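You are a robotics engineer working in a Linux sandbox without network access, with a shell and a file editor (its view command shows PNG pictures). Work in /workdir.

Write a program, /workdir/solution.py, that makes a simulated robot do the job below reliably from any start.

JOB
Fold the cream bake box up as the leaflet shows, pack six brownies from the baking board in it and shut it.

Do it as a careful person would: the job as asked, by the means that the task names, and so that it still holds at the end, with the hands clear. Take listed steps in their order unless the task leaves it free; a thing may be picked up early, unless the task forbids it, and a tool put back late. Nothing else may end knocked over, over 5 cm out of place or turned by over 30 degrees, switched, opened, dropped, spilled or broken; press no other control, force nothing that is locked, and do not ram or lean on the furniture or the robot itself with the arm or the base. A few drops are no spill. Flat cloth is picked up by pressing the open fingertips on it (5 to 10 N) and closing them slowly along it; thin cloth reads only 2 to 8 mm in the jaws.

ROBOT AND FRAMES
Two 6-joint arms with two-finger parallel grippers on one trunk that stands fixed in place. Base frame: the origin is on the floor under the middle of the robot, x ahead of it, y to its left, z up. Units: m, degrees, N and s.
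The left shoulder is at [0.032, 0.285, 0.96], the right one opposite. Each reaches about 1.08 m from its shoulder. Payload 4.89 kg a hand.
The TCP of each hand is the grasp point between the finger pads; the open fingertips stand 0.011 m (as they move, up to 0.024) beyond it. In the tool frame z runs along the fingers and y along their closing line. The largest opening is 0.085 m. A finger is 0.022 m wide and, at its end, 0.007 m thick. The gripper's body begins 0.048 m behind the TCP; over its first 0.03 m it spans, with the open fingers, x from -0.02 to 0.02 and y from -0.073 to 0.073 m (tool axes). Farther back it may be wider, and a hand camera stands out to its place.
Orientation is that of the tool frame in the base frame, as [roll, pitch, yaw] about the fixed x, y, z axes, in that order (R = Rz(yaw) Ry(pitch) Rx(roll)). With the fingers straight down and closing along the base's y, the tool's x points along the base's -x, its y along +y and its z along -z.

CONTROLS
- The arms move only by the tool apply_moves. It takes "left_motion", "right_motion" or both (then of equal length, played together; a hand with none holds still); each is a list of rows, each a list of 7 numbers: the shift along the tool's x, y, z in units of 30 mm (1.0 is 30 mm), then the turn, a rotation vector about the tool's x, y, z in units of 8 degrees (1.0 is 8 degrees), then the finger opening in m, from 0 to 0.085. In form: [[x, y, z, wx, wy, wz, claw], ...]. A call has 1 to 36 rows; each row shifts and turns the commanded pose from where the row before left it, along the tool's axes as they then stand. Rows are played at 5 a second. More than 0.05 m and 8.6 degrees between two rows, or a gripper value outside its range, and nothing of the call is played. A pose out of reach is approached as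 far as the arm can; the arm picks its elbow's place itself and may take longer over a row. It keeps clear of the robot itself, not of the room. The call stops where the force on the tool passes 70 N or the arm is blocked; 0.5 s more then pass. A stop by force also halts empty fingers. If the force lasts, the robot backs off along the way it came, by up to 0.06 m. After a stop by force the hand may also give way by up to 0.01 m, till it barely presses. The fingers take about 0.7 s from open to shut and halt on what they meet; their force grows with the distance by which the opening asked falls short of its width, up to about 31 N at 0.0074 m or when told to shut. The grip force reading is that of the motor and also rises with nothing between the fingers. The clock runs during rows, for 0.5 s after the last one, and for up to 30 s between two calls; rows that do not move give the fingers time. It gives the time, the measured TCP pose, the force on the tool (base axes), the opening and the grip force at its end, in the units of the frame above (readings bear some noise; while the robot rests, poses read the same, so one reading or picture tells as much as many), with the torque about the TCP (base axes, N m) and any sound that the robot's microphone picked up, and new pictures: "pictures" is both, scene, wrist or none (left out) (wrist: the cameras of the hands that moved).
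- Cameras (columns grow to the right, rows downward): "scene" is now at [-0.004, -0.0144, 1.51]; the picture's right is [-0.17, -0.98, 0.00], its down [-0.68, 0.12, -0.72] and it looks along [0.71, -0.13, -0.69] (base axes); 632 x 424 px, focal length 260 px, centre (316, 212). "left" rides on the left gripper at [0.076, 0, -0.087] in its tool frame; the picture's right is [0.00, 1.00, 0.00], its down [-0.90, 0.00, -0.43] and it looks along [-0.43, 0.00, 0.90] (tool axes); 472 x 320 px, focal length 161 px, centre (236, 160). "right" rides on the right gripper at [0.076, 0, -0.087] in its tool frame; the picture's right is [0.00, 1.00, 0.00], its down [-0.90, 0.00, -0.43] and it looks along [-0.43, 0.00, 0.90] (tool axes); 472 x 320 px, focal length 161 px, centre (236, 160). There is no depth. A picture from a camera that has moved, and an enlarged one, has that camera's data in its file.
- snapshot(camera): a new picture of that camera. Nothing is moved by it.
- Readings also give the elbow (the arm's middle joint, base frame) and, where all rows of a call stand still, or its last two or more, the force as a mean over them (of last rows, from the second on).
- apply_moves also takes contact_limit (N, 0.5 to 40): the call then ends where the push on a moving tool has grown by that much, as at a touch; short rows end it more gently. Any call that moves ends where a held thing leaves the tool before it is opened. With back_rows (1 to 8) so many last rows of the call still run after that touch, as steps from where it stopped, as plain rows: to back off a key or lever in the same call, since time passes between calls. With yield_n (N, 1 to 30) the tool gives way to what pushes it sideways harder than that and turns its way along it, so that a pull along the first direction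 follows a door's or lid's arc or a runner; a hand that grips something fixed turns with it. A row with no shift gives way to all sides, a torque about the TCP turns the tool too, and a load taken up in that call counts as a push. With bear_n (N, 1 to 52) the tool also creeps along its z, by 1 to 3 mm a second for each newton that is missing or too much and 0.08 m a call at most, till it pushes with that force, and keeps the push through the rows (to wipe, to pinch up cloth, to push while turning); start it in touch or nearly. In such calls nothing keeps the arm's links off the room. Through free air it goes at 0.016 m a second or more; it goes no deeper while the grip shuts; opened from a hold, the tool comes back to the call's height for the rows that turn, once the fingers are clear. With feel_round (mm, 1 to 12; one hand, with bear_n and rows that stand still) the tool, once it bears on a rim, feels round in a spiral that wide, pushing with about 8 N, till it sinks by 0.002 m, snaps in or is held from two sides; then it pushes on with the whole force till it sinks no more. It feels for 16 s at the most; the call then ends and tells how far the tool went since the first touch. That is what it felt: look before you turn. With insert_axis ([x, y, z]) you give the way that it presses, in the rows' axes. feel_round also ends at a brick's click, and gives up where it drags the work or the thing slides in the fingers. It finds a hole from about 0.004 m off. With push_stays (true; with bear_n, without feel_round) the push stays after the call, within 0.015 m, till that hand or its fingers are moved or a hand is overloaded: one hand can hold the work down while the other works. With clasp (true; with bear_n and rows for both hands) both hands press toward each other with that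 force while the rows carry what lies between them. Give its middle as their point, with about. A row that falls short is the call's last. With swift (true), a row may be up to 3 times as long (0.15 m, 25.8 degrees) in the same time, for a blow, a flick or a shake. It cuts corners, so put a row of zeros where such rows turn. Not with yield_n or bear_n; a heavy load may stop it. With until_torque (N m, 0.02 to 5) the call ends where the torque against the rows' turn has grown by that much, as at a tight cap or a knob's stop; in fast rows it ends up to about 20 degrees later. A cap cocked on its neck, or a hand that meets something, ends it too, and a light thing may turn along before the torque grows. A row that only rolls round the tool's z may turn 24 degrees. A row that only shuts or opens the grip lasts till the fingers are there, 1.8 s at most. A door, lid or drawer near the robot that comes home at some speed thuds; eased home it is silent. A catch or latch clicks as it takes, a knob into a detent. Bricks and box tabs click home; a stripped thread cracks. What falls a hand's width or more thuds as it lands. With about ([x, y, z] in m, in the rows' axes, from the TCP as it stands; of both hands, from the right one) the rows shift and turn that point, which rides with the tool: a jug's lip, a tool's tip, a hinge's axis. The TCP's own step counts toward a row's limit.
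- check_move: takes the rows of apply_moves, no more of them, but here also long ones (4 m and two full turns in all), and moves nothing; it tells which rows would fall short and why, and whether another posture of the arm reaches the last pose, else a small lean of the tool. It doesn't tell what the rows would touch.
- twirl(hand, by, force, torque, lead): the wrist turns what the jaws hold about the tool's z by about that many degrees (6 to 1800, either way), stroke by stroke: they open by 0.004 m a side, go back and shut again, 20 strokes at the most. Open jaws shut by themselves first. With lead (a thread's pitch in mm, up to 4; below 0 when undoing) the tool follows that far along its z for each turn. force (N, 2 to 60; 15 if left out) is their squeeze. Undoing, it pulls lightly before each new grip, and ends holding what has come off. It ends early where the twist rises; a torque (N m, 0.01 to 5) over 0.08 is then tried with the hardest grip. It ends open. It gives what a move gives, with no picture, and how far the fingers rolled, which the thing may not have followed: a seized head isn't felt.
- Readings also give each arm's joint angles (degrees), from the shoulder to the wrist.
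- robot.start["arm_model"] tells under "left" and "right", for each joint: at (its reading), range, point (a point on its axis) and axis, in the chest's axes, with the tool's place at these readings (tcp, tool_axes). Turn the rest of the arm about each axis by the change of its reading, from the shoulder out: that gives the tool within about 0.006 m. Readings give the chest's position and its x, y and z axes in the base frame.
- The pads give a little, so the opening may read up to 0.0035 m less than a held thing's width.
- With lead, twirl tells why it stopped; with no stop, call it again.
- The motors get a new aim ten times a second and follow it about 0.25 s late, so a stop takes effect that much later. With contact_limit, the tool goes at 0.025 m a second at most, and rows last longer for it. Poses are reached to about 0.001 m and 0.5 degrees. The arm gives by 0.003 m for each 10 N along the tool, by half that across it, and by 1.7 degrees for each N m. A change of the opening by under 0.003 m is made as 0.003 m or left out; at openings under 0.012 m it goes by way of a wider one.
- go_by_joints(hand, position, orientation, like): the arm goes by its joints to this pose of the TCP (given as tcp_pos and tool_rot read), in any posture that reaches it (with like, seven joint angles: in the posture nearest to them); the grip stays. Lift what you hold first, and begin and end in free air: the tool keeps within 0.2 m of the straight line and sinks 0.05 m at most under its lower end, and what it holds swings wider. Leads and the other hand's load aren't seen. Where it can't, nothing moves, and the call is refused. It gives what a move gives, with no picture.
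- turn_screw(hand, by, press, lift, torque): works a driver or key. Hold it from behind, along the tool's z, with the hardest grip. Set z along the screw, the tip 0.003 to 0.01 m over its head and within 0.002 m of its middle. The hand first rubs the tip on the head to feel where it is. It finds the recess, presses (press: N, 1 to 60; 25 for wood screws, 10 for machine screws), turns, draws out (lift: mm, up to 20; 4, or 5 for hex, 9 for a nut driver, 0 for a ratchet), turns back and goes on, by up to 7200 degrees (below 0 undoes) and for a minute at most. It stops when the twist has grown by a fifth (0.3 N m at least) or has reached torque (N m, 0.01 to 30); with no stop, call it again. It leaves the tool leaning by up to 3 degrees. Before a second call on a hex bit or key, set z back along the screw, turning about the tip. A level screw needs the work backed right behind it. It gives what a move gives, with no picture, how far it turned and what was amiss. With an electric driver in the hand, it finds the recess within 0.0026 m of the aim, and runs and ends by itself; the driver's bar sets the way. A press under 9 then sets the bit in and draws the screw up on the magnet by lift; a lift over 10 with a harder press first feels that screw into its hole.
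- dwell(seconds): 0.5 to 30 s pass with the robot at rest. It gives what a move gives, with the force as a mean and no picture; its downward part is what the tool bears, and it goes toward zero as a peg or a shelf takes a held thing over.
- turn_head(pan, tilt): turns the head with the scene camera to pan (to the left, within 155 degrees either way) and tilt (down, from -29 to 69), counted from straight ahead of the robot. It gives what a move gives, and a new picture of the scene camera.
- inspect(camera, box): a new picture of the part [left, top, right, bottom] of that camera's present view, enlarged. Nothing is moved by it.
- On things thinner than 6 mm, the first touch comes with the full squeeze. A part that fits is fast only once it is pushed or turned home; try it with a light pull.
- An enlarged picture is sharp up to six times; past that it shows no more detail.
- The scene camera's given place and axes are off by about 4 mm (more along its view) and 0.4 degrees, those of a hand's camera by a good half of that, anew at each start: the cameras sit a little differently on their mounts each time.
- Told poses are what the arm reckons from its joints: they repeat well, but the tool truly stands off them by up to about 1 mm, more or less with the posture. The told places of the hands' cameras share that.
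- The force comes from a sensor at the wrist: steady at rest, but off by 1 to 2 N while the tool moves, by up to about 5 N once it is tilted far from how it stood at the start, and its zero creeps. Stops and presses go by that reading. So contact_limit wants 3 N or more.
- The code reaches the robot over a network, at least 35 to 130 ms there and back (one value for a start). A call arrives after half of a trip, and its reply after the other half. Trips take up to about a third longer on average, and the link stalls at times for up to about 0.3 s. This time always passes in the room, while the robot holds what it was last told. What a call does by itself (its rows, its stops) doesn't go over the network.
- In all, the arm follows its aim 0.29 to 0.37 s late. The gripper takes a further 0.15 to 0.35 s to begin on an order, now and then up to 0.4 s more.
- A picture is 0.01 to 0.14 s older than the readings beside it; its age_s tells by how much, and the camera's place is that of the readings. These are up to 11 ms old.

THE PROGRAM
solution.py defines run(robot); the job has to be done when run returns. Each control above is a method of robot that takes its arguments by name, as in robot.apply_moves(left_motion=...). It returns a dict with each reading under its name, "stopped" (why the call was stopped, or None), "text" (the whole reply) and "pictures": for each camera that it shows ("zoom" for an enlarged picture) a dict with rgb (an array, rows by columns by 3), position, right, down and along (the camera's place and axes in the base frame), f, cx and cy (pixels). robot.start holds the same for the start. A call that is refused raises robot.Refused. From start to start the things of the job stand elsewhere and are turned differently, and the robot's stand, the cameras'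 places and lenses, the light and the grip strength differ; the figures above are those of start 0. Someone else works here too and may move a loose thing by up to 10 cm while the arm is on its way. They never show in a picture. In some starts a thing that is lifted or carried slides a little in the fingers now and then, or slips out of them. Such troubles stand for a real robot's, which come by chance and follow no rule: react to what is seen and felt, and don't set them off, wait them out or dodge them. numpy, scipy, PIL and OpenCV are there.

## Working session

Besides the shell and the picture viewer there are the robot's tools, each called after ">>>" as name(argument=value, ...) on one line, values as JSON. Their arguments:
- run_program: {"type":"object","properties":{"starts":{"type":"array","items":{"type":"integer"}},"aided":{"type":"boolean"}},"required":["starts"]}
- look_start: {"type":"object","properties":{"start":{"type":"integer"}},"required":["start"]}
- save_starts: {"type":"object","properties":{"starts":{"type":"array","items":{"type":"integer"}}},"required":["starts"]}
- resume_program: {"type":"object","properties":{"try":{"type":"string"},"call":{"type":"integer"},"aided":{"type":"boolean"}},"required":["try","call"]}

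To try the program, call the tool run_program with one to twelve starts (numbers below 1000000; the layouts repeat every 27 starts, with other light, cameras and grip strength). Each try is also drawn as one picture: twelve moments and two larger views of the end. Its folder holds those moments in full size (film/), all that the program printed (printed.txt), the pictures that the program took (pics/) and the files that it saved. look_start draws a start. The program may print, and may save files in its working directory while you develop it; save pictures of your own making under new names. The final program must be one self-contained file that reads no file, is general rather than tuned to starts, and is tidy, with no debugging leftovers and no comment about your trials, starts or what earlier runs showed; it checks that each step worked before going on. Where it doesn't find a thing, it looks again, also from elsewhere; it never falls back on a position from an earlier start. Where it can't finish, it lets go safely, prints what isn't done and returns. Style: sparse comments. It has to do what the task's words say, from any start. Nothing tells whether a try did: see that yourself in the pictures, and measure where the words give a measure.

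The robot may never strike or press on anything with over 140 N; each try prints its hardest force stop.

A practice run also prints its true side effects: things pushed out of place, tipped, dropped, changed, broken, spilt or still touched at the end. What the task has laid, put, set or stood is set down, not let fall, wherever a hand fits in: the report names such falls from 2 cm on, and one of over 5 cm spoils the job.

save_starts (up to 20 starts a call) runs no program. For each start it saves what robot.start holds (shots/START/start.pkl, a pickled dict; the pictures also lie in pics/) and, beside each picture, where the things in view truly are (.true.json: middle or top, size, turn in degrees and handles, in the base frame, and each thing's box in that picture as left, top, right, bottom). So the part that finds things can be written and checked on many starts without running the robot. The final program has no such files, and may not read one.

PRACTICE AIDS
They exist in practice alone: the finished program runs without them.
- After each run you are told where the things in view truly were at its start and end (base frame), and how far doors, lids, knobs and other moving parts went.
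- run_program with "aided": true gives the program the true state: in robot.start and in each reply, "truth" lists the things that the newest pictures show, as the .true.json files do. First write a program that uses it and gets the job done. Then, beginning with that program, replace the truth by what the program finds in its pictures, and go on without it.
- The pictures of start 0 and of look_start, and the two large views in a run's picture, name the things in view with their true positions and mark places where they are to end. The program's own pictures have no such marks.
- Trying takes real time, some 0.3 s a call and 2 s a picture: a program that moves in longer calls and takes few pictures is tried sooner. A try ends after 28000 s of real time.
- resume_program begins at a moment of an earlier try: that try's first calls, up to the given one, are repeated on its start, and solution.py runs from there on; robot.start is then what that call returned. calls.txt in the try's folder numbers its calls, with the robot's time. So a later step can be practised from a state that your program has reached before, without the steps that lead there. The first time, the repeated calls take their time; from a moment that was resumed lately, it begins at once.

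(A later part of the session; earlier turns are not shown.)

>>> run_program(starts=[112,113,114,115,116,117,118,119,120,121,122,123])

```text
start 112: the program ran to its end; ended at 876 s after 438 calls; force stops 0; side effects: none; picture: runs/057_start112/film.png
truly, at the start (base frame, m): cream bake box middle [0.842, 0.088, 0.741], turned 6.0 degrees; brownie middle [0.815, -0.22, 0.761], turned 26.0 degrees; cream bake box inside top [0.842, 0.089, 0.743], turned 6.0 degrees; brownie middle [0.92, -0.261, 0.761], turned 24.0 degrees; brownie middle [0.851, -0.295, 0.761], turned 26.0 degrees; brownie middle [0.883, -0.187, 0.761], turned 29.0 degrees; brownie middle [0.888, -0.369, 0.761], turned 26.0 degrees; brownie middle [0.956, -0.336, 0.761], turned 21.0 degrees; cream bake box left side middle [0.731, 0.075, 0.741], turned to 0.0 degrees (shut 90.0, open 0.0); cream bake box left back ear middle [0.718, 0.191, 0.741], turned to 0.0 degrees (shut 90.0, open 0.0); cream bake box left front ear middle [0.744, -0.042, 0.741], turned to -0.0 degrees (shut 90.0, open 0.0); cream bake box left lid wing middle [0.715, 0.307, 0.741], turned to 0.0 degrees (shut 90.0, open 0.0); cream bake box back wall middle [0.829, 0.204, 0.741], turned to -0.0 degrees (shut 90.0, open 0.0); cream bake box front wall middle [0.856, -0.029, 0.741], turned to -0.0 degrees (shut 90.0, open 0.0); cream bake box wall top middle [0.859, -0.058, 0.741], turned to -0.0 degrees (shut 90.0, open 0.0); cream bake box inner wall middle [0.862, -0.086, 0.741], turned to 0.0 degrees (shut 90.0, open 0.0)
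truly, at the end (base frame, m): cream bake box middle [0.794, 0.039, 0.741], turned 90.0 degrees
truly, parts that move: cream bake box left side turns from 90 (shut) to 0 (open) degrees: 0 at the start, 0 to 148.5 on the way, 89.9 at the end; cream bake box left back ear turns from 90 (shut) to 0 (open) degrees: 0 at the start, -34 to 90 on the way, 90 at the end; cream bake box left front ear turns from 90 (shut) to 0 (open) degrees: -0 at the start, -34 to 90 on the way, 89.6 at the end; cream bake box left lid wing turns from 90 (shut) to 0 (open) degrees: 0 at the start, 0 to 89 on the way, 88 at the end; cream bake box back wall turns from 90 (shut) to 0 (open) degrees: -0 at the start, -0.4 to 90.5 on the way, 90.5 at the end; cream bake box front wall turns from 90 (shut) to 0 (open) degrees: -0 at the start, -0 to 90.5 on the way, 89.4 at the end; cream bake box wall top turns from 90 (shut) to 0 (open) degrees: -0 at the start, -0 to 91.1 on the way, 88.4 at the end; cream bake box inner wall turns from 90 (shut) to 0 (open) degrees: 0 at the start, 0 to 111.6 on the way, 90.8 at the end
The box is folded, packed with six brownies and shut.

start 113: the program ran to its end; ended at 352 s after 174 calls; force stops 1, the hardest at 70 N; side effects: none; picture: runs/057_start113/film.png
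truly, at the start (base frame, m): cream bake box middle [0.763, 0.232, 0.741], turned -10.0 degrees; brownie middle [0.891, -0.125, 0.761], turned -9.0 degrees; cream bake box inside top [0.764, 0.233, 0.743], turned -10.0 degrees; brownie middle [0.952, -0.219, 0.761], turned -11.0 degrees; brownie middle [0.966, -0.137, 0.761], turned -6.0 degrees; brownie middle [0.864, -0.288, 0.761], turned -10.0 degrees; brownie middle [0.939, -0.301, 0.761], turned -14.0 degrees; brownie middle [0.877, -0.207, 0.761], turned -9.0 degrees; cream bake box left side middle [0.653, 0.251, 0.741], turned to 0.0 degrees (shut 90.0, open 0.0); cream bake box left front ear middle [0.632, 0.136, 0.741], turned to -0.0 degrees (shut 90.0, open 0.0); cream bake box left back ear middle [0.674, 0.366, 0.741], turned to 0.0 degrees (shut 90.0, open 0.0); cream bake box front wall middle [0.743, 0.116, 0.741], turned to -0.0 degrees (shut 90.0, open 0.0); cream bake box wall top middle [0.738, 0.088, 0.741], turned to -0.0 degrees (shut 90.0, open 0.0); cream bake box inner wall middle [0.733, 0.06, 0.741], turned to 0.0 degrees (shut 90.0, open 0.0); cream bake box back wall middle [0.784, 0.347, 0.741], turned to -0.0 degrees (shut 90.0, open 0.0); cream bake box left lid wing middle [0.704, 0.479, 0.741], turned to 0.0 degrees (shut 90.0, open 0.0)
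truly, at the end (base frame, m): cream bake box middle [0.312, -0.489, 0.059], turned -177.0 degrees; brownie middle [0.891, -0.127, 0.761], turned -6.0 degrees; cream bake box inside top [0.312, -0.487, 0.058], turned -177.0 degrees; brownie middle [0.952, -0.219, 0.761], turned -11.0 degrees; brownie middle [0.966, -0.137, 0.761], turned -6.0 degrees; brownie middle [0.864, -0.288, 0.761], turned -10.0 degrees; brownie middle [0.939, -0.301, 0.761], turned -14.0 degrees; brownie middle [0.877, -0.207, 0.761], turned -9.0 degrees
truly, parts that move: cream bake box left side turns from 90 (shut) to 0 (open) degrees: 0 at the start, 0 to 150.9 on the way, 89.5 at the end; cream bake box left front ear turns from 90 (shut) to 0 (open) degrees: -0 at the start, -43.8 to 90 on the way, 88.5 at the end; cream bake box left back ear turns from 90 (shut) to 0 (open) degrees: 0 at the start, -43.8 to 89.7 on the way, 88.3 at the end; cream bake box front wall turns from 90 (shut) to 0 (open) degrees: -0 at the start, -0.2 to 90.5 on the way, 72.8 at the end; cream bake box wall top turns from 90 (shut) to 0 (open) degrees: -0 at the start, -0 to 90.3 on the way, 53.3 at the end; cream bake box inner wall turns from 90 (shut) to 0 (open) degrees: 0 at the start, 0 to 112.9 on the way, 66.5 at the end; cream bake box back wall turns from 90 (shut) to 0 (open) degrees: -0 at the start, -0 to 3.4 on the way, 3.4 at the end; cream bake box left lid wing turns from 90 (shut) to 0 (open) degrees: 0 at the start, 0 to 0 on the way, 0 at the end
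rolling the front wall: stopped in row 36 (left hand): the force on the tool passed its limit at 70 N (the readings are from after the stop); the commanded pose is now the measured one; trying again
Stopped: the box is not to be seen. Not done: roll the front wall, lock the front wall, fold the lid's flap and wings, raise the lid, pack the brownies, shut the box.

start 114: the program ran to its end; ended at 939 s after 507 calls; force stops 0; side effects: brownie was let fall 4 cm into its place; picture: runs/057_start114/film.png
truly, at the start (base frame, m): cream bake box middle [0.867, 0.177, 0.741], turned 14.0 degrees; brownie middle [0.878, -0.222, 0.761], turned -71.0 degrees; cream bake box inside top [0.867, 0.179, 0.743], turned 14.0 degrees; brownie middle [0.857, -0.149, 0.761], turned -74.0 degrees; brownie middle [0.718, -0.267, 0.761], turned -79.0 degrees; brownie middle [0.777, -0.171, 0.761], turned -74.0 degrees; brownie middle [0.798, -0.245, 0.761], turned -76.0 degrees; brownie middle [0.697, -0.194, 0.761], turned -74.0 degrees; baking board middle [0.788, -0.208, 0.745], turned -74.0 degrees; cream bake box left back ear middle [0.731, 0.264, 0.741], turned to 0.0 degrees (shut 90.0, open 0.0); cream bake box left side middle [0.758, 0.151, 0.741], turned to 0.0 degrees (shut 90.0, open 0.0); cream bake box left lid wing middle [0.713, 0.379, 0.741], turned to 0.0 degrees (shut 90.0, open 0.0); cream bake box back wall middle [0.839, 0.291, 0.741], turned to -0.0 degrees (shut 90.0, open 0.0); cream bake box lid middle [0.813, 0.4, 0.741], turned to 0.0 degrees (shut 90.0, open 0.0); cream bake box left front ear middle [0.786, 0.037, 0.741], turned to -0.0 degrees (shut 90.0, open 0.0); cream bake box lid flap middle [0.787, 0.504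, 0.741], turned to 0.0 degrees (shut 90.0, open 0.0)
truly, at the end (base frame, m): cream bake box middle [0.749, 0.04, 0.741], turned 91.0 degrees
truly, parts that move: cream bake box left back ear turns from 90 (shut) to 0 (open) degrees: 0 at the start, -51.5 to 90 on the way, 90 at the end; cream bake box left side turns from 90 (shut) to 0 (open) degrees: 0 at the start, 0 to 153 on the way, 89.4 at the end; cream bake box left lid wing turns from 90 (shut) to 0 (open) degrees: 0 at the start, 0 to 91.5 on the way, 87.9 at the end; cream bake box back wall turns from 90 (shut) to 0 (open) degrees: -0 at the start, -0.2 to 90.5 on the way, 90.5 at the end; cream bake box lid turns from 90 (shut) to 0 (open) degrees: 0 at the start, -0.9 to 91.7 on the way, 91.7 at the end; cream bake box left front ear turns from 90 (shut) to 0 (open) degrees: -0 at the start, -51.6 to 92 on the way, 89.6 at the end; cream bake box lid flap turns from 90 (shut) to 0 (open) degrees: 0 at the start, 0 to 150.2 on the way, 89.7 at the end; cream bake box right lid wing turns from 90 (shut) to 0 (open) degrees: 0 at the start, 0 to 93.2 on the way, 87.9 at the end
packing: the brownie has slipped out of the fingers; trying again
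packing: the brownie has slipped out of the fingers; trying again
packing: the brownie does not stay in place; trying again
The box is folded, packed with six brownies and shut.

start 115: the program ran to its end; ended at 898 s after 463 calls; force stops 0; side effects: none; picture: runs/057_start115/film.png
truly, at the start (base frame, m): cream bake box middle [0.791, 0.055, 0.741], turned -22.0 degrees; brownie middle [0.782, -0.205, 0.761], turned 100.0 degrees; cream bake box inside top [0.792, 0.056, 0.743], turned -22.0 degrees; brownie middle [0.874, -0.271, 0.761], turned 97.0 degrees; brownie middle [0.956, -0.261, 0.761], turned 97.0 degrees; brownie middle [0.947, -0.186, 0.761], turned 92.0 degrees; brownie middle [0.791, -0.28, 0.761], turned 97.0 degrees; brownie middle [0.865, -0.195, 0.761], turned 95.0 degrees; cream bake box left side middle [0.687, 0.097, 0.741], turned to 0.0 degrees (shut 90.0, open 0.0); cream bake box left front ear middle [0.643, -0.012, 0.741], turned to -0.0 degrees (shut 90.0, open 0.0); cream bake box left back ear middle [0.732, 0.205, 0.741], turned to 0.0 degrees (shut 90.0, open 0.0); cream bake box front wall middle [0.747, -0.054, 0.741], turned to -0.0 degrees (shut 90.0, open 0.0); cream bake box wall top middle [0.736, -0.081, 0.741], turned to -0.0 degrees (shut 90.0, open 0.0); cream bake box inner wall middle [0.725, -0.107, 0.741], turned to 0.0 degrees (shut 90.0, open 0.0); cream bake box back wall middle [0.835, 0.163, 0.741], turned to -0.0 degrees (shut 90.0, open 0.0); cream bake box left lid wing middle [0.785, 0.309, 0.741], turned to 0.0 degrees (shut 90.0, open 0.0)
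truly, at the end (base frame, m): 
truly, parts that move: cream bake box left side turns from 90 (shut) to 0 (open) degrees: 0 at the start, 0 to 152.9 on the way, 89.5 at the end; cream bake box left front ear turns from 90 (shut) to 0 (open) degrees: -0 at the start, -51.6 to 90.2 on the way, 89.6 at the end; cream bake box left back ear turns from 90 (shut) to 0 (open) degrees: 0 at the start, -51.6 to 90 on the way, 90 at the end; cream bake box front wall turns from 90 (shut) to 0 (open) degrees: -0 at the start, -0.2 to 90.5 on the way, 89.4 at the end; cream bake box wall top turns from 90 (shut) to 0 (open) degrees: -0 at the start, -0 to 91.5 on the way, 90.5 at the end; cream bake box inner wall turns from 90 (shut) to 0 (open) degrees: 0 at the start, 0 to 110.2 on the way, 88.7 at the end; cream bake box back wall turns from 90 (shut) to 0 (open) degrees: -0 at the start, -0 to 90.5 on the way, 90.5 at the end; cream bake box left lid wing turns from 90 (shut) to 0 (open) degrees: 0 at the start, 0 to 89.4 on the way, 87.9 at the end
packing: the brownie has slipped out of the fingers; trying again
The box is folded, packed with six brownies and shut.

start 116: the program ran to its end; ended at 842 s after 451 calls; force stops 0; side effects: none; picture: runs/057_start116/film.png
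truly, at the start (base frame, m): cream bake box middle [0.803, 0.248, 0.741], turned -30.0 degrees; brownie middle [0.839, -0.112, 0.761], turned -172.0 degrees; cream bake box inside top [0.803, 0.25, 0.743], turned -30.0 degrees; brownie middle [0.789, -0.288, 0.761], turned -168.0 degrees; brownie middle [0.776, -0.206, 0.761], turned -174.0 degrees; brownie middle [0.852, -0.195, 0.761], turned -171.0 degrees; brownie middle [0.864, -0.277, 0.761], turned -172.0 degrees; brownie middle [0.764, -0.124, 0.761], turned -176.0 degrees; cream bake box left front ear middle [0.647, 0.202, 0.741], turned to -0.0 degrees (shut 90.0, open 0.0); cream bake box left side middle [0.705, 0.304, 0.741], turned to 0.0 degrees (shut 90.0, open 0.0); cream bake box front wall middle [0.744, 0.147, 0.741], turned to -0.0 degrees (shut 90.0, open 0.0); cream bake box wall top middle [0.73, 0.122, 0.741], turned to -0.0 degrees (shut 90.0, open 0.0); baking board middle [0.814, -0.2, 0.745], turned -172.0 degrees; cream bake box inner wall middle [0.716, 0.097, 0.741], turned to 0.0 degrees (shut 90.0, open 0.0); cream bake box left back ear middle [0.764, 0.405, 0.741], turned to 0.0 degrees (shut 90.0, open 0.0); cream bake box right front ear middle [0.841, 0.091, 0.741], turned to -0.0 degrees (shut 90.0, open 0.0)
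truly, at the end (base frame, m): cream bake box middle [0.746, 0.061, 0.741], turned 90.0 degrees
truly, parts that move: cream bake box left front ear turns from 90 (shut) to 0 (open) degrees: -0 at the start, -42.9 to 91.8 on the way, 89.6 at the end; cream bake box left side turns from 90 (shut) to 0 (open) degrees: 0 at the start, 0 to 150.7 on the way, 89.9 at the end; cream bake box front wall turns from 90 (shut) to 0 (open) degrees: -0 at the start, -0.1 to 90.6 on the way, 89.5 at the end; cream bake box wall top turns from 90 (shut) to 0 (open) degrees: -0 at the start, -0 to 94 on the way, 93.9 at the end; cream bake box inner wall turns from 90 (shut) to 0 (open) degrees: 0 at the start, 0 to 99.3 on the way, 85.3 at the end; cream bake box left back ear turns from 90 (shut) to 0 (open) degrees: 0 at the start, -42.8 to 90 on the way, 90 at the end; cream bake box right front ear turns from 90 (shut) to 0 (open) degrees: -0 at the start, -60.7 to 91.7 on the way, 89.6 at the end; cream bake box left lid wing turns from 90 (shut) to 0 (open) degrees: 0 at the start, 0 to 91.8 on the way, 88 at the end
packing: stopped in row 1 (right hand): the force on the tool changed by as much as was asked; the commanded pose now lies on the row's line, as far along as the tool got; trying again
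The box is folded, packed with six brownies and shut.

start 117: the program ran to its end; ended at 878 s after 445 calls; force stops 0; side effects: none; picture: runs/057_start117/film.png
truly, at the start (base frame, m): cream bake box middle [0.809, 0.053, 0.741], turned -20.0 degrees; brownie middle [0.8, -0.408, 0.761], turned 115.0 degrees; cream bake box inside top [0.809, 0.055, 0.743], turned -20.0 degrees; brownie middle [0.951, -0.338, 0.761], turned 115.0 degrees; brownie middle [0.876, -0.373, 0.761], turned 115.0 degrees; brownie middle [0.768, -0.339, 0.761], turned 118.0 degrees; brownie middle [0.919, -0.269, 0.761], turned 110.0 degrees; brownie middle [0.844, -0.304, 0.761], turned 113.0 degrees; cream bake box left side middle [0.703, 0.091, 0.741], turned to 0.0 degrees (shut 90.0, open 0.0); cream bake box left front ear middle [0.664, -0.02, 0.741], turned to -0.0 degrees (shut 90.0, open 0.0); cream bake box left back ear middle [0.743, 0.201, 0.741], turned to 0.0 degrees (shut 90.0, open 0.0); baking board middle [0.86, -0.339, 0.745], turned 115.0 degrees; cream bake box front wall middle [0.769, -0.057, 0.741], turned to -0.0 degrees (shut 90.0, open 0.0); cream bake box wall top middle [0.76, -0.085, 0.741], turned to -0.0 degrees (shut 90.0, open 0.0); cream bake box inner wall middle [0.75, -0.111, 0.741], turned to 0.0 degrees (shut 90.0, open 0.0); cream bake box back wall middle [0.848, 0.163, 0.741], turned to -0.0 degrees (shut 90.0, open 0.0)
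truly, at the end (base frame, m): 
truly, parts that move: cream bake box left side turns from 90 (shut) to 0 (open) degrees: 0 at the start, 0 to 150.3 on the way, 89.7 at the end; cream bake box left front ear turns from 90 (shut) to 0 (open) degrees: -0 at the start, -41.6 to 90 on the way, 89.6 at the end; cream bake box left back ear turns from 90 (shut) to 0 (open) degrees: 0 at the start, -41.6 to 89.8 on the way, 89.8 at the end; cream bake box front wall turns from 90 (shut) to 0 (open) degrees: -0 at the start, -0.1 to 90.5 on the way, 89.5 at the end; cream bake box wall top turns from 90 (shut) to 0 (open) degrees: -0 at the start, -0 to 92.6 on the way, 92.4 at the end; cream bake box inner wall turns from 90 (shut) to 0 (open) degrees: 0 at the start, 0 to 110.5 on the way, 86.8 at the end; cream bake box back wall turns from 90 (shut) to 0 (open) degrees: -0 at the start, -0 to 90.3 on the way, 90.3 at the end; cream bake box lid turns from 90 (shut) to 0 (open) degrees: 0 at the start, -1 to 91.7 on the way, 91.7 at the end
The box is folded, packed with six brownies and shut.

start 118: the program ran to its end; ended at 859 s after 438 calls; force stops 0; side effects: none; picture: runs/057_start118/film.png
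truly, at the start (base frame, m): cream bake box middle [0.778, 0.179, 0.741], turned -2.0 degrees; brownie middle [0.963, -0.199, 0.761], turned -10.0 degrees; cream bake box inside top [0.778, 0.181, 0.743], turned -2.0 degrees; brownie middle [0.898, -0.107, 0.761], turned -8.0 degrees; brownie middle [0.974, -0.117, 0.761], turned -4.0 degrees; brownie middle [0.952, -0.281, 0.761], turned -12.0 degrees; brownie middle [0.877, -0.271, 0.761], turned -8.0 degrees; brownie middle [0.887, -0.189, 0.761], turned -7.0 degrees; cream bake box left back ear middle [0.671, 0.3, 0.741], turned to 0.0 degrees (shut 90.0, open 0.0); cream bake box left side middle [0.666, 0.183, 0.741], turned to -0.0 degrees (shut 90.0, open 0.0); cream bake box left lid wing middle [0.685, 0.415, 0.741], turned to 0.0 degrees (shut 90.0, open 0.0); cream bake box left front ear middle [0.662, 0.066, 0.741], turned to -0.0 degrees (shut 90.0, open 0.0); cream bake box back wall middle [0.783, 0.296, 0.741], turned to -0.0 degrees (shut 90.0, open 0.0); cream bake box lid middle [0.787, 0.408, 0.741], turned to 0.0 degrees (shut 90.0, open 0.0); cream bake box front wall middle [0.774, 0.062, 0.741], turned to -0.0 degrees (shut 90.0, open 0.0); cream bake box wall top middle [0.773, 0.033, 0.741], turned to -0.0 degrees (shut 90.0, open 0.0)
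truly, at the end (base frame, m): cream bake box middle [0.794, 0.059, 0.741], turned 90.0 degrees
truly, parts that move: cream bake box left back ear turns from 90 (shut) to 0 (open) degrees: 0 at the start, -42.8 to 90 on the way, 90 at the end; cream bake box left side turns from 90 (shut) to 0 (open) degrees: -0 at the start, -0 to 150.6 on the way, 89.9 at the end; cream bake box left lid wing turns from 90 (shut) to 0 (open) degrees: 0 at the start, 0 to 92 on the way, 88 at the end; cream bake box left front ear turns from 90 (shut) to 0 (open) degrees: -0 at the start, -42.9 to 91.8 on the way, 89.6 at the end; cream bake box back wall turns from 90 (shut) to 0 (open) degrees: -0 at the start, -0.1 to 90.5 on the way, 90.5 at the end; cream bake box lid turns from 90 (shut) to 0 (open) degrees: 0 at the start, -0.8 to 91.7 on the way, 91.7 at the end; cream bake box front wall turns from 90 (shut) to 0 (open) degrees: -0 at the start, -0.2 to 90.5 on the way, 89.4 at the end; cream bake box wall top turns from 90 (shut) to 0 (open) degrees: -0 at the start, -0 to 98 on the way, 90.9 at the end
The box is folded, packed with six brownies and shut.

start 119: the program ran to its end; ended at 985 s after 522 calls; force stops 1, the hardest at 70 N; side effects: none; picture: runs/057_start119/film.png
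truly, at the start (base frame, m): cream bake box middle [0.832, 0.23, 0.741], turned 20.0 degrees; brownie middle [0.754, -0.125, 0.761], turned -25.0 degrees; cream bake box inside top [0.832, 0.232, 0.743], turned 20.0 degrees; brownie middle [0.857, -0.081, 0.761], turned -22.0 degrees; brownie middle [0.719, -0.2, 0.761], turned -25.0 degrees; brownie middle [0.788, -0.232, 0.761], turned -29.0 degrees; brownie middle [0.823, -0.156, 0.761], turned -27.0 degrees; brownie middle [0.788, -0.049, 0.761], turned -25.0 degrees; cream bake box left back ear middle [0.688, 0.303, 0.741], turned to 0.0 degrees (shut 90.0, open 0.0); cream bake box left lid wing middle [0.658, 0.415, 0.741], turned to 0.0 degrees (shut 90.0, open 0.0); cream bake box left side middle [0.727, 0.193, 0.741], turned to 0.0 degrees (shut 90.0, open 0.0); cream bake box back wall middle [0.793, 0.341, 0.741], turned to -0.0 degrees (shut 90.0, open 0.0); cream bake box lid middle [0.756, 0.446, 0.741], turned to 0.0 degrees (shut 90.0, open 0.0); cream bake box left front ear middle [0.766, 0.082, 0.741], turned to -0.0 degrees (shut 90.0, open 0.0); baking board middle [0.788, -0.141, 0.745], turned -25.0 degrees; cream bake box lid flap middle [0.72, 0.547, 0.741], turned to 0.0 degrees (shut 90.0, open 0.0)
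truly, at the end (base frame, m): cream bake box middle [0.746, 0.118, 0.741], turned 90.0 degrees
truly, parts that move: cream bake box left back ear turns from 90 (shut) to 0 (open) degrees: 0 at the start, -46.3 to 165.1 on the way, 90.8 at the end; cream bake box left lid wing turns from 90 (shut) to 0 (open) degrees: 0 at the start, 0 to 89.9 on the way, 87.9 at the end; cream bake box left side turns from 90 (shut) to 0 (open) degrees: 0 at the start, 0 to 151.5 on the way, 89.8 at the end; cream bake box back wall turns from 90 (shut) to 0 (open) degrees: -0 at the start, -0.1 to 90.5 on the way, 90.5 at the end; cream bake box lid turns from 90 (shut) to 0 (open) degrees: 0 at the start, -0.8 to 91.7 on the way, 91.7 at the end; cream bake box left front ear turns from 90 (shut) to 0 (open) degrees: -0 at the start, -46.4 to 90.2 on the way, 89.6 at the end; cream bake box lid flap turns from 90 (shut) to 0 (open) degrees: 0 at the start, 0 to 143.6 on the way, 88.6 at the end; cream bake box right lid wing turns from 90 (shut) to 0 (open) degrees: 0 at the start, 0 to 94.7 on the way, 88 at the end
folding an ear: stopped in row 27 (right hand): the force on the tool passed its limit at 70 N (the readings are from after the stop); the commanded pose is now the measured one; trying again
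packing: the brownie has slipped out of the fingers; trying again
packing: the brownie has slipped out of the fingers; trying again
packing: the brownie has slipped out of the fingers; trying again
The box is folded, packed with six brownies and shut.

start 120: the program ran to its end; ended at 865 s after 442 calls; force stops 0; side effects: bake brownie1 broken; picture: runs/057_start120/film.png
truly, at the start (base frame, m): cream bake box middle [0.865, 0.316, 0.741], turned 24.0 degrees; brownie middle [0.89, -0.079, 0.761], turned -38.0 degrees; cream bake box inside top [0.864, 0.318, 0.743], turned 24.0 degrees; brownie middle [0.779, -0.092, 0.761], turned -41.0 degrees; brownie middle [0.724, -0.155, 0.761], turned -41.0 degrees; brownie middle [0.836, -0.141, 0.761], turned -43.0 degrees; brownie middle [0.833, -0.029, 0.761], turned -41.0 degrees; brownie middle [0.782, -0.204, 0.761], turned -45.0 degrees; baking board middle [0.807, -0.117, 0.745], turned -41.0 degrees; cream bake box left side middle [0.762, 0.271, 0.741], turned to 0.0 degrees (shut 90.0, open 0.0); cream bake box left back ear middle [0.715, 0.378, 0.741], turned to 0.0 degrees (shut 90.0, open 0.0); cream bake box left front ear middle [0.81, 0.164, 0.741], turned to -0.0 degrees (shut 90.0, open 0.0)
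truly, at the end (base frame, m): cream bake box middle [0.744, 0.138, 0.741], turned 90.0 degrees
truly, parts that move: cream bake box left side turns from 90 (shut) to 0 (open) degrees: 0 at the start, 0 to 153.6 on the way, 89.9 at the end; cream bake box left back ear turns from 90 (shut) to 0 (open) degrees: 0 at the start, -53.9 to 89.8 on the way, 89.8 at the end; cream bake box left front ear turns from 90 (shut) to 0 (open) degrees: -0 at the start, -54 to 90 on the way, 89.6 at the end; cream bake box left lid wing turns from 90 (shut) to 0 (open) degrees: 0 at the start, 0 to 90.5 on the way, 88 at the end; cream bake box lid flap turns from 90 (shut) to 0 (open) degrees: 0 at the start, 0 to 151.9 on the way, 91.7 at the end; cream bake box lid turns from 90 (shut) to 0 (open) degrees: 0 at the start, -0.8 to 91.7 on the way, 91.7 at the end; cream bake box back wall turns from 90 (shut) to 0 (open) degrees: -0 at the start, -0 to 38.1 on the way, 38.1 at the end; cream bake box right lid wing turns from 90 (shut) to 0 (open) degrees: 0 at the start, 0 to 93 on the way, 87.9 at the end
The box is folded, packed with six brownies and shut.

start 121: the program ran to its end; ended at 880 s after 437 calls; force stops 0; side effects: none; picture: runs/057_start121/film.png
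truly, at the start (base frame, m): cream bake box middle [0.785, 0.199, 0.741], turned -15.0 degrees; brownie middle [0.836, -0.15, 0.761], turned -48.0 degrees; cream bake box inside top [0.786, 0.2, 0.743], turned -15.0 degrees; brownie middle [0.723, -0.153, 0.761], turned -46.0 degrees; brownie middle [0.895, -0.092, 0.761], turned -43.0 degrees; brownie middle [0.776, -0.208, 0.761], turned -50.0 degrees; brownie middle [0.783, -0.095, 0.761], turned -46.0 degrees; brownie middle [0.842, -0.037, 0.761], turned -46.0 degrees; cream bake box left front ear middle [0.647, 0.114, 0.741], turned to -0.0 degrees (shut 90.0, open 0.0); cream bake box left side middle [0.677, 0.228, 0.741], turned to 0.0 degrees (shut 90.0, open 0.0); cream bake box front wall middle [0.755, 0.085, 0.741], turned to -0.0 degrees (shut 90.0, open 0.0); cream bake box wall top middle [0.748, 0.058, 0.741], turned to -0.0 degrees (shut 90.0, open 0.0); cream bake box inner wall middle [0.74, 0.03, 0.741], turned to 0.0 degrees (shut 90.0, open 0.0); cream bake box left back ear middle [0.707, 0.341, 0.741], turned to 0.0 degrees (shut 90.0, open 0.0); cream bake box back wall middle [0.816, 0.312, 0.741], turned to -0.0 degrees (shut 90.0, open 0.0); cream bake box right front ear middle [0.863, 0.056, 0.741], turned to -0.0 degrees (shut 90.0, open 0.0)
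truly, at the end (base frame, m): 
truly, parts that move: cream bake box left front ear turns from 90 (shut) to 0 (open) degrees: -0 at the start, -50.4 to 91.7 on the way, 89.6 at the end; cream bake box left side turns from 90 (shut) to 0 (open) degrees: 0 at the start, 0 to 152.6 on the way, 89.9 at the end; cream bake box front wall turns from 90 (shut) to 0 (open) degrees: -0 at the start, -0.1 to 90.6 on the way, 89.4 at the end; cream bake box wall top turns from 90 (shut) to 0 (open) degrees: -0 at the start, -0 to 90.8 on the way, 90.7 at the end; cream bake box inner wall turns from 90 (shut) to 0 (open) degrees: 0 at the start, 0 to 103.2 on the way, 88.5 at the end; cream bake box left back ear turns from 90 (shut) to 0 (open) degrees: 0 at the start, -50.3 to 90 on the way, 90 at the end; cream bake box back wall turns from 90 (shut) to 0 (open) degrees: -0 at the start, -0 to 90.5 on the way, 90.5 at the end; cream bake box right front ear turns from 90 (shut) to 0 (open) degrees: -0 at the start, -61 to 91.7 on the way, 89.6 at the end
The box is folded, packed with six brownies and shut.

start 122: the program ran to its end; ended at 926 s after 498 calls; force stops 0; side effects: none; picture: runs/057_start122/film.png
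truly, at the start (base frame, m): cream bake box middle [0.835, 0.19, 0.741], turned -34.0 degrees; brownie middle [0.553, 0.002, 0.761], turned 171.0 degrees; cream bake box inside top [0.836, 0.191, 0.743], turned -34.0 degrees; brownie middle [0.617, -0.169, 0.761], turned 176.0 degrees; brownie middle [0.623, -0.086, 0.761], turned 176.0 degrees; brownie middle [0.547, -0.081, 0.761], turned 174.0 degrees; brownie middle [0.629, -0.003, 0.761], turned 176.0 degrees; brownie middle [0.541, -0.163, 0.761], turned 179.0 degrees; cream bake box left side middle [0.742, 0.252, 0.741], turned to 0.0 degrees (shut 90.0, open 0.0); cream bake box left front ear middle [0.677, 0.154, 0.741], turned to -0.0 degrees (shut 90.0, open 0.0); cream bake box left back ear middle [0.806, 0.349, 0.741], turned to 0.0 degrees (shut 90.0, open 0.0); cream bake box front wall middle [0.77, 0.092, 0.741], turned to -0.0 degrees (shut 90.0, open 0.0); cream bake box back wall middle [0.9, 0.288, 0.741], turned to -0.0 degrees (shut 90.0, open 0.0); cream bake box wall top middle [0.754, 0.068, 0.741], turned to -0.0 degrees (shut 90.0, open 0.0); cream bake box left lid wing middle [0.879, 0.44, 0.741], turned to 0.0 degrees (shut 90.0, open 0.0); baking board middle [0.585, -0.083, 0.745], turned 176.0 degrees
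truly, at the end (base frame, m): cream bake box middle [0.674, 0.189, 0.741], turned 45.0 degrees; brownie middle [0.734, 0.179, 0.754], turned 136.0 degrees; cream bake box inside top [0.673, 0.19, 0.743], turned 45.0 degrees; brownie middle [0.685, 0.133, 0.754], turned 136.0 degrees; brownie middle [0.696, 0.217, 0.754], turned 136.0 degrees; brownie middle [0.649, 0.168, 0.754], turned 135.0 degrees; brownie middle [0.66, 0.253, 0.754], turned 136.0 degrees; brownie middle [0.611, 0.206, 0.754], turned 135.0 degrees; cream bake box right back ear middle [0.653, 0.292, 0.767], turned to 90.0 degrees (shut 90.0, open 0.0); cream bake box back wall middle [0.609, 0.253, 0.767], turned to 90.5 degrees (shut 90.0, open 0.0)
truly, parts that move: cream bake box left side turns from 90 (shut) to 0 (open) degrees: 0 at the start, 0 to 153.7 on the way, 91.2 at the end; cream bake box left front ear turns from 90 (shut) to 0 (open) degrees: -0 at the start, -54.3 to 89.9 on the way, 89.6 at the end; cream bake box left back ear turns from 90 (shut) to 0 (open) degrees: 0 at the start, -54.2 to 89.4 on the way, 89.4 at the end; cream bake box front wall turns from 90 (shut) to 0 (open) degrees: -0 at the start, -0.1 to 90.4 on the way, 89.5 at the end; cream bake box back wall turns from 90 (shut) to 0 (open) degrees: -0 at the start, -0.4 to 90.5 on the way, 90.5 at the end; cream bake box wall top turns from 90 (shut) to 0 (open) degrees: -0 at the start, -0 to 97.1 on the way, 93.9 at the end; cream bake box left lid wing turns from 90 (shut) to 0 (open) degrees: 0 at the start, 0 to 94.9 on the way, 88 at the end; cream bake box lid turns from 90 (shut) to 0 (open) degrees: 0 at the start, -0.9 to 91.7 on the way, 91.7 at the end
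packing: the brownie has slipped out of the fingers; trying again
packing: the brownie has slipped out of the fingers; trying again
The box is folded, packed with six brownies and shut.

start 123: the program ran to its end; ended at 873 s after 439 calls; force stops 0; side effects: none; picture: runs/057_start123/film.png
truly, at the start (base frame, m): cream bake box middle [0.799, 0.138, 0.741], turned 4.0 degrees; brownie middle [0.85, -0.237, 0.761], turned 106.0 degrees; cream bake box inside top [0.799, 0.14, 0.743], turned 4.0 degrees; brownie middle [0.93, -0.219, 0.761], turned 101.0 degrees; brownie middle [1.028, -0.274, 0.761], turned 103.0 degrees; brownie middle [0.948, -0.293, 0.761], turned 103.0 degrees; brownie middle [0.867, -0.312, 0.761], turned 103.0 degrees; brownie middle [1.011, -0.2, 0.761], turned 98.0 degrees; cream bake box left back ear middle [0.679, 0.246, 0.741], turned to 0.0 degrees (shut 90.0, open 0.0); cream bake box left side middle [0.687, 0.13, 0.741], turned to 0.0 degrees (shut 90.0, open 0.0); cream bake box left lid wing middle [0.68, 0.363, 0.741], turned to 0.0 degrees (shut 90.0, open 0.0); cream bake box left front ear middle [0.696, 0.013, 0.741], turned to -0.0 degrees (shut 90.0, open 0.0); cream bake box back wall middle [0.79, 0.255, 0.741], turned to -0.0 degrees (shut 90.0, open 0.0)
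truly, at the end (base frame, m): cream bake box middle [0.745, 0.039, 0.741], turned 90.0 degrees
truly, parts that move: cream bake box left back ear turns from 90 (shut) to 0 (open) degrees: 0 at the start, -44.6 to 89.8 on the way, 89.8 at the end; cream bake box left side turns from 90 (shut) to 0 (open) degrees: 0 at the start, 0 to 151.1 on the way, 89.9 at the end; cream bake box left lid wing turns from 90 (shut) to 0 (open) degrees: 0 at the start, 0 to 91.4 on the way, 88 at the end; cream bake box left front ear turns from 90 (shut) to 0 (open) degrees: -0 at the start, -44.6 to 90 on the way, 89.6 at the end; cream bake box back wall turns from 90 (shut) to 0 (open) degrees: -0 at the start, -0.3 to 90.3 on the way, 90.3 at the end; cream bake box lid flap turns from 90 (shut) to 0 (open) degrees: 0 at the start, 0 to 151.3 on the way, 90.6 at the end; cream bake box lid turns from 90 (shut) to 0 (open) degrees: 0 at the start, -0.7 to 91.6 on the way, 91.6 at the end; cream bake box right lid wing turns from 90 (shut) to 0 (open) degrees: 0 at the start, 0 to 93.7 on the way, 87.9 at the end
The box is folded, packed with six brownies and shut.
```

View /workdir/runs/057_start120/film.png

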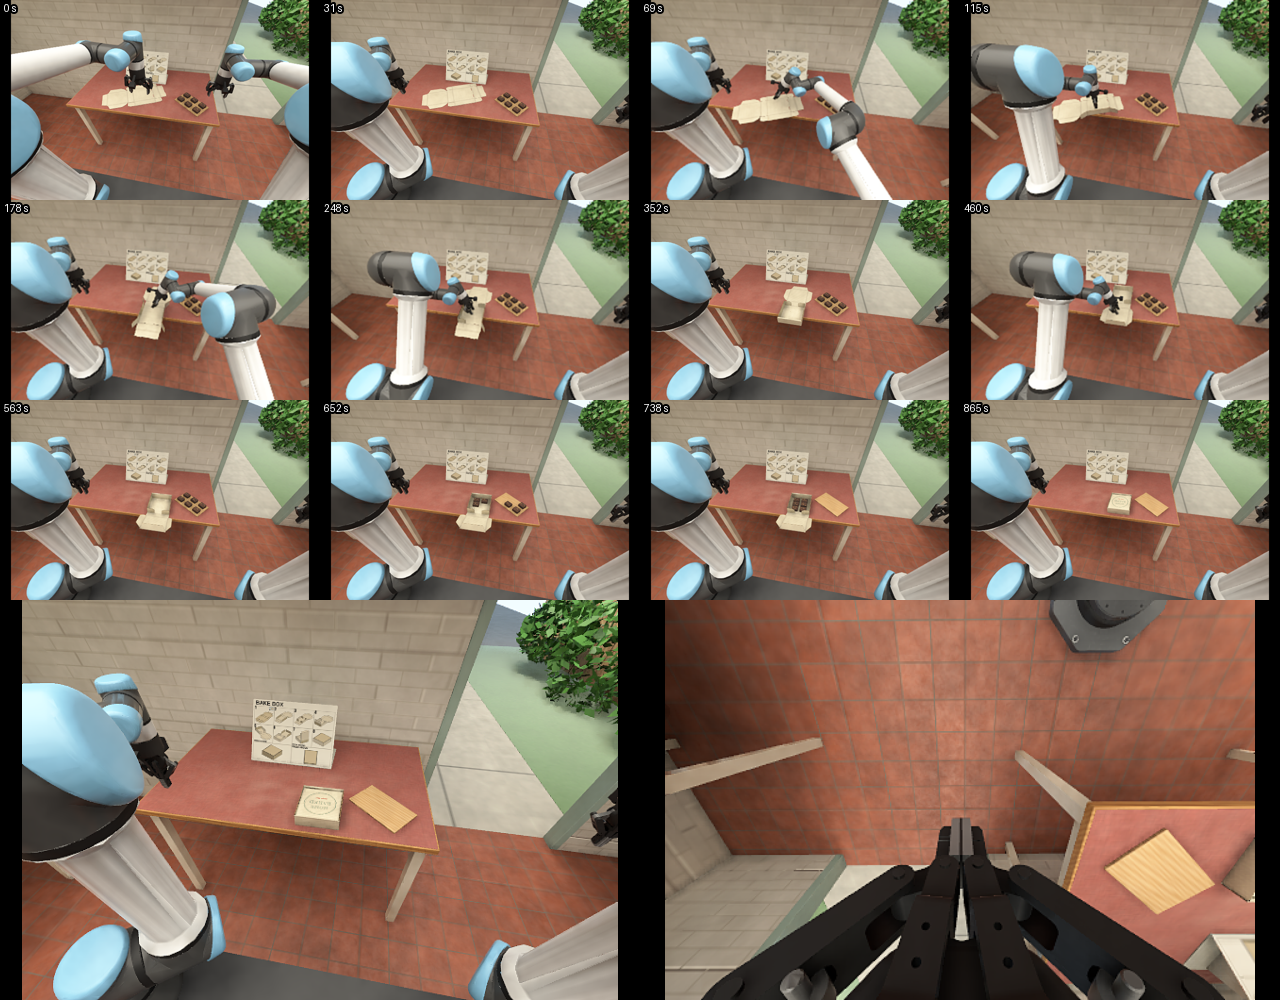

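View /workdir/runs/057_start113/film.png

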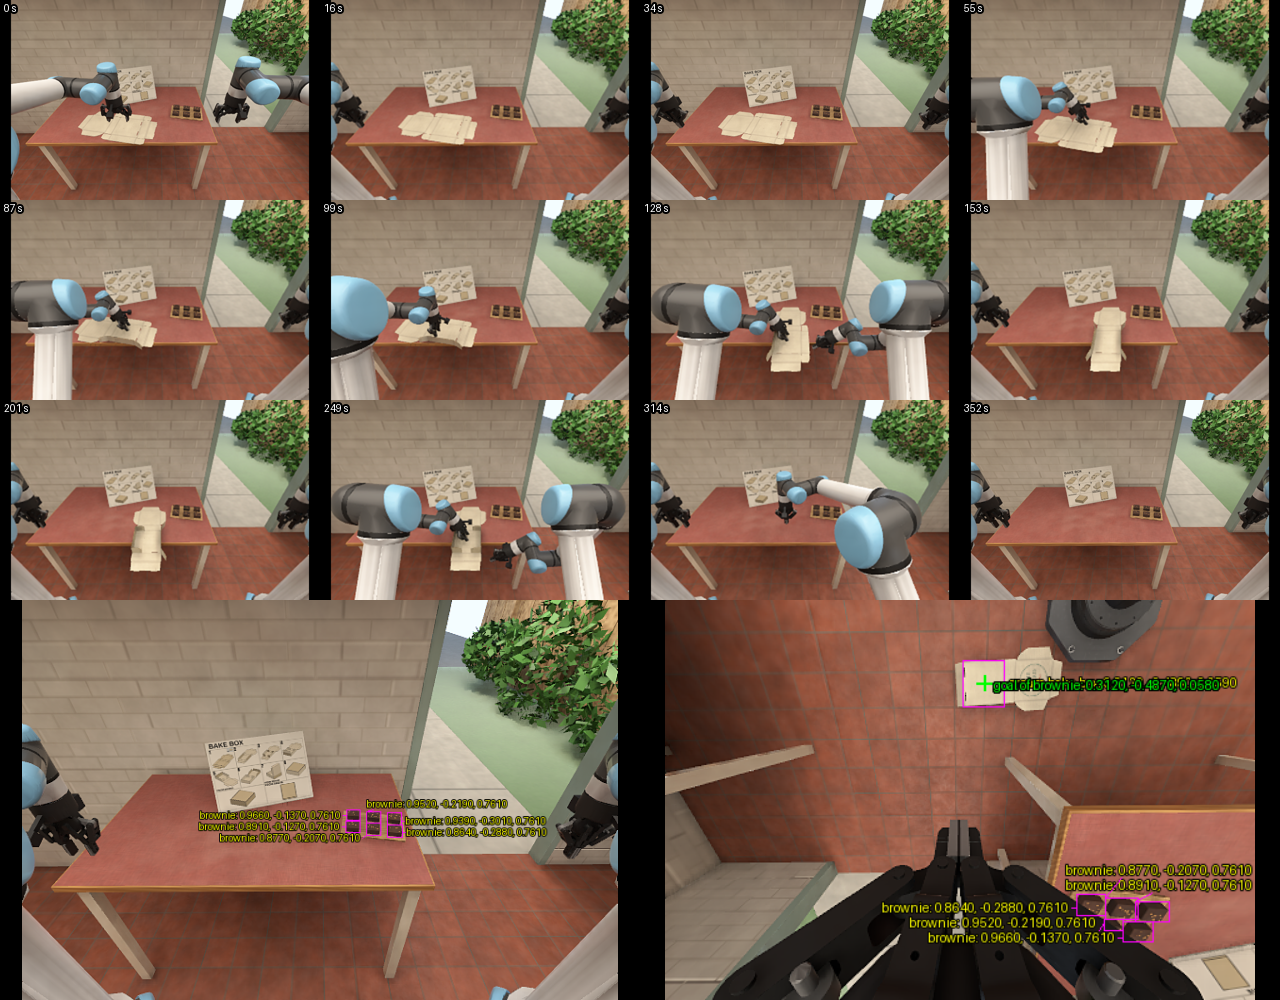

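```bash
cd /workdir; cat src/c_robot.py
```

```text
# ---------------------------------------------------------------- arms and cameras

JOINTS = [0, 1, 3, 4, 5, 6]
ROWS = 36
HAND_CAMERA = vec(76, 0, -87)
REST = {LEFT: Pose((520, 580, 1020), DOWN, 0), RIGHT: Pose((500, -600, 1020), DOWN, 0)}
BALL = unit([(x, y, z) for x in (-1, 0, 1) for y in (-1, 0, 1) for z in (-1, 0, 1) if x or y or z])


class Arm:
    """One arm's kinematics, with a margin at the ends of its joints."""

    def __init__(self, model, chest):
        self.zero = vec(*model['at'])[JOINTS]
        self.limits = np.array(model['range'])[JOINTS] + np.outer([5, 5, 16, 5, 5, 7], [1, -1])
        self.points = (np.array(model['point'])[JOINTS] + chest) * 1000
        self.axes = unit(np.array(model['axis'])[JOINTS])
        self.tcp = (vec(*model['tcp']) + chest) * 1000
        self.tool = Rotation.from_matrix(np.transpose(model['tool_axes'])).as_matrix()

    def forward(self, joints):
        R, shift, points, directions = np.eye(3), np.zeros(3), [], []
        turns = Rotation.from_rotvec(self.axes * (joints - self.zero)[:, None], degrees=True).as_matrix()
        for point, axis, step in zip(self.points, self.axes, turns):
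            points.append(R @ point + shift)
            directions.append(R @ axis)
            R = R @ step
            shift = points[-1] - R @ point
        return R @ self.tcp + shift, R @ self.tool, np.array(points), np.array(directions)

    def follows(self, joints, path, clear):
        """Whether the arm can follow the path, with its wrist joints only in places that are clear."""
        last, wrists = Pose(*self.forward(joints)[:2], 0), []
        for goal in path:
            for pose in between(last, goal, 60, 15):
                for _ in range(12):
                    p, R, points, directions = self.forward(joints)
                    miss = np.r_[(pose.p - p) / 300, Rotation.from_matrix(pose.R @ R.T).as_rotvec()]
                    if np.abs(miss).max() < 3e-3:
                        break
                    slope = np.vstack([np.cross(directions, p - points).T / 300, directions.T])
                    step = slope.T @ np.linalg.solve(slope @ slope.T + 1e-4 * np.eye(6), miss)
                    joints = np.clip(joints + np.degrees(step) * min(1, 0.4 / np.abs(step).max()), *self.limits.T)
                else:
                    return False
                wrists += list(points[3:5])
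            last = goal
        return clear(np.array(wrists))


def finger_solids(pose):
    """Corner points of convex solids that cover a gripper's fingers and their links."""
    half, tip = pose.gap / 2, finger_reach(pose.gap)
    fingers = [(12, half - 1, half + 8, tip + 1), (12, half - 1, half + 15, tip - 38)]
    links = [(20, half - 4, half + 18, tip - 38), (20, 0, half / 2 + 56, -66), (20, 0, 45, -76)]
    return [np.array([(s * x, side * y, z) for x, *ys, z in levels for y in ys for s in (-1, 1)]) @ pose.R.T + pose.p
            for levels in (fingers, links) for side in (-1, 1)]


def hand_gap(pose, points):
    """Roughly how far the points keep from the gripper and its camera."""
    local = (points - pose.p) @ pose.R
    back, levels = finger_reach(pose.gap) - local[:, 2], (0, 37, 38, 51, 87)
    width = np.interp(back, levels, (11, 11, 20, 20, 20))
    thickness = np.interp(back, levels, vec(7, 13, 18, 32, 61) + pose.gap / 2 * vec(1, 1, 1, 0.85, 0.3))
    gripper = np.max([np.abs(local[:, 0]) - width, np.abs(local[:, 1]) - thickness, -back], axis=0)
    return min(gripper.min(), np.linalg.norm(local - HAND_CAMERA, axis=1).min() - 28)


class Hands:
    def __init__(self, robot, clear):
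        self.robot, self.reply, self.clear = robot, robot.start, clear
        self.arms = {hand: Arm(robot.start['arm_model'][hand], robot.start['chest position']) for hand in HANDS}
        self.aim = {hand: self.pose(hand) for hand in HANDS}
        self.rest_joints = {}
        self.pressing = {}
        self.laden = None
        self.clicks = 0

    def pose(self, hand):
        R = Rotation.from_euler('xyz', self.reply[hand + '_tool_rot'], degrees=True).as_matrix()
        gap = np.clip(self.reply[hand + '_finger_gap'] * 1000, 0, 85)
        return Pose(vec(*self.reply[hand + '_tcp_pos']) * 1000, R, gap)

    def force(self, hand):
        return vec(*self.reply[hand + '_wrist_force'])

    def holds(self, hand):
        return self.reply[hand + '_grasp_force'] > 1

    def joints(self, hand):
        return vec(*self.reply[hand + '_joint angles'])[JOINTS]

    def solids(self, hand):
        pose, points = self.pose(hand), self.arms[hand].forward(self.joints(hand))[2]
        palm, stalk, lens = pose.p + np.array([(0, 0, -110), (30, 0, -95), (85, 0, -100)]) @ pose.R.T
        limbs = [(*points[2:4], 55), (*points[3:5], 62), (*points[4:6], 62), (points[5], palm, 48), (stalk, lens, 28)]
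        return finger_solids(pose) + [np.vstack([a + BALL * radius, b + BALL * radius]) for a, b, radius in limbs]

    def rows(self, hand, path):
        rows = []
        for a, b in zip([self.aim[hand], *path], path):
            swing = Rotation.from_matrix(a.R.T @ b.R).as_rotvec(degrees=True)
            rows.append([float(value) for value in (*a.R.T @ (b.p - a.p) / 30, *swing / 8, b.gap / 1000)])
        return rows

    def could(self, hand, path):
        """Whether the arm could follow the path from its rest pose."""
        return self.arms[hand].follows(self.rest_joints[hand], path, self.clear)

    def allowed(self, *turns):
        """Whether the robot finds no fault with these (hand, path) turns, made one after the other."""
        rows = {hand: [] for hand, _ in turns}
        for k, (hand, path) in enumerate(turns):
            room = (ROWS - len(rows[hand])) // (len(turns) - k)
            steps = self.rows(hand, [path[int(i)] for i in np.linspace(0, len(path) - 1, min(len(path), room))])
            for other in rows:
                rows[other] += steps if other == hand else [[0.0] * 6 + (rows[other] or steps)[-1][6:]] * len(steps)
        try:
            return 'fall short' not in self.robot.check_move(**{hand + '_motion': rows[hand] for hand in rows})['text']
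        except self.robot.Refused:
            return True

    def can(self, hand, path):
        """Whether the arm can follow the path from where it is."""
        return self.arms[hand].follows(self.joints(hand), path, self.clear) and self.allowed((hand, path))

    def go(self, paths, guard=None):
        """Play the hands' paths together. A guarded move is slow and takes a touch of `guard` newtons for a mishap."""
        rows = {}
        for hand, path in {**{hand: [pose] for hand, pose in self.pressing.items()}, **paths}.items():
            rows[hand] = [pose for a, b in zip([self.aim[hand], *path], path)
                          for pose in between(a, b, b.pace, min(8, 0.57 * b.pace))]
        count = max(map(len, rows.values()))
        rows = {hand: path + path[-1:] * (count - len(path)) for hand, path in rows.items()}
        for first in range(0, count, ROWS):
            part = {hand: path[first:first + ROWS] for hand, path in rows.items()}
            motions = {hand + '_motion': self.rows(hand, path) for hand, path in part.items()}
            self.reply = self.robot.apply_moves(**motions, **({'contact_limit': guard} if guard else {}))
            self.clicks += sum(line.count('click') for line in re.findall(r'heard:.*', self.reply['text']))
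            self.aim.update({hand: path[-1] for hand, path in part.items()})
            why = self.reply['stopped']
            if not why and 'out of reach' not in self.reply['text']:
                continue
            stop = re.search(r'row (\d+)', self.reply['text'])
            row = min(int(stop.group(1)) if stop else 1, len(next(iter(part.values())))) - 1
            for hand, path in part.items():
                if why or hand in paths:
                    self.aim[hand] = self.pose(hand).opened(path[row].gap)
            if not why or 'left the tool' not in why:
                raise Trouble(why or 'a pose was out of reach')
            if self.laden:
                raise Trouble('a held thing left the fingers')
            return self.go({hand: path[first + row:] for hand, path in rows.items()}, guard)

    def way_home(self, hand, start, gap):
        """From start to the rest pose; round the longer way where the shorter would wind the wrist to its end."""
        rest = REST[hand].opened(gap)
        midway = start.R @ Rotation.from_rotvec(Rotation.from_matrix(start.R.T @ rest.R).as_rotvec() / 2).as_matrix()
        unwound = self.arms[hand].forward((self.joints(hand) + self.rest_joints[hand]) / 2)[1]
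        return [rest] if np.trace(midway.T @ unwound) > 1 else [Pose((start.p + rest.p) / 2, unwound, gap), rest]

    def swing_home(self, hand):
        """Go to the rest pose joint by joint."""
        position, like = (REST[hand].p / 1000).tolist(), np.insert(self.rest_joints[hand], 2, 0).tolist()
        self.reply = self.robot.go_by_joints(hand=hand, position=position, orientation=[180, 0, 180], like=like)
        self.aim[hand] = self.pose(hand).opened(self.aim[hand].gap)


class Eyes:
    def __init__(self, robot, hands):
        self.robot, self.hands = robot, hands
        self.mounts = {camera: np.zeros(6) for camera in ('scene', *HANDS)}
        self.wide = None

    def picture(self, data, camera):
        return Picture(data, self.mounts[camera], [solid for hand in HANDS for solid in self.hands.solids(hand)])

    def snap(self, camera):
        picture = self.picture(self.robot.snapshot(camera=camera)['pictures'][camera], camera)
        if camera == 'scene':
            self.wide = picture
        return picture

    def zoom(self, points, margin):
        """The scene camera's enlarged view of these points and margin mm around them."""
        pixels = self.wide.project(points[:, None] + BALL * margin).reshape(-1, 2)
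        low = np.clip(pixels.min(0), 0, self.wide.size - 20)
        high = np.clip(pixels.max(0), low + 20, self.wide.size)
        reply = self.robot.inspect(camera='scene', box=[int(value) for value in (*low, *high)])
        return self.picture(reply['pictures']['zoom'], 'scene')
```

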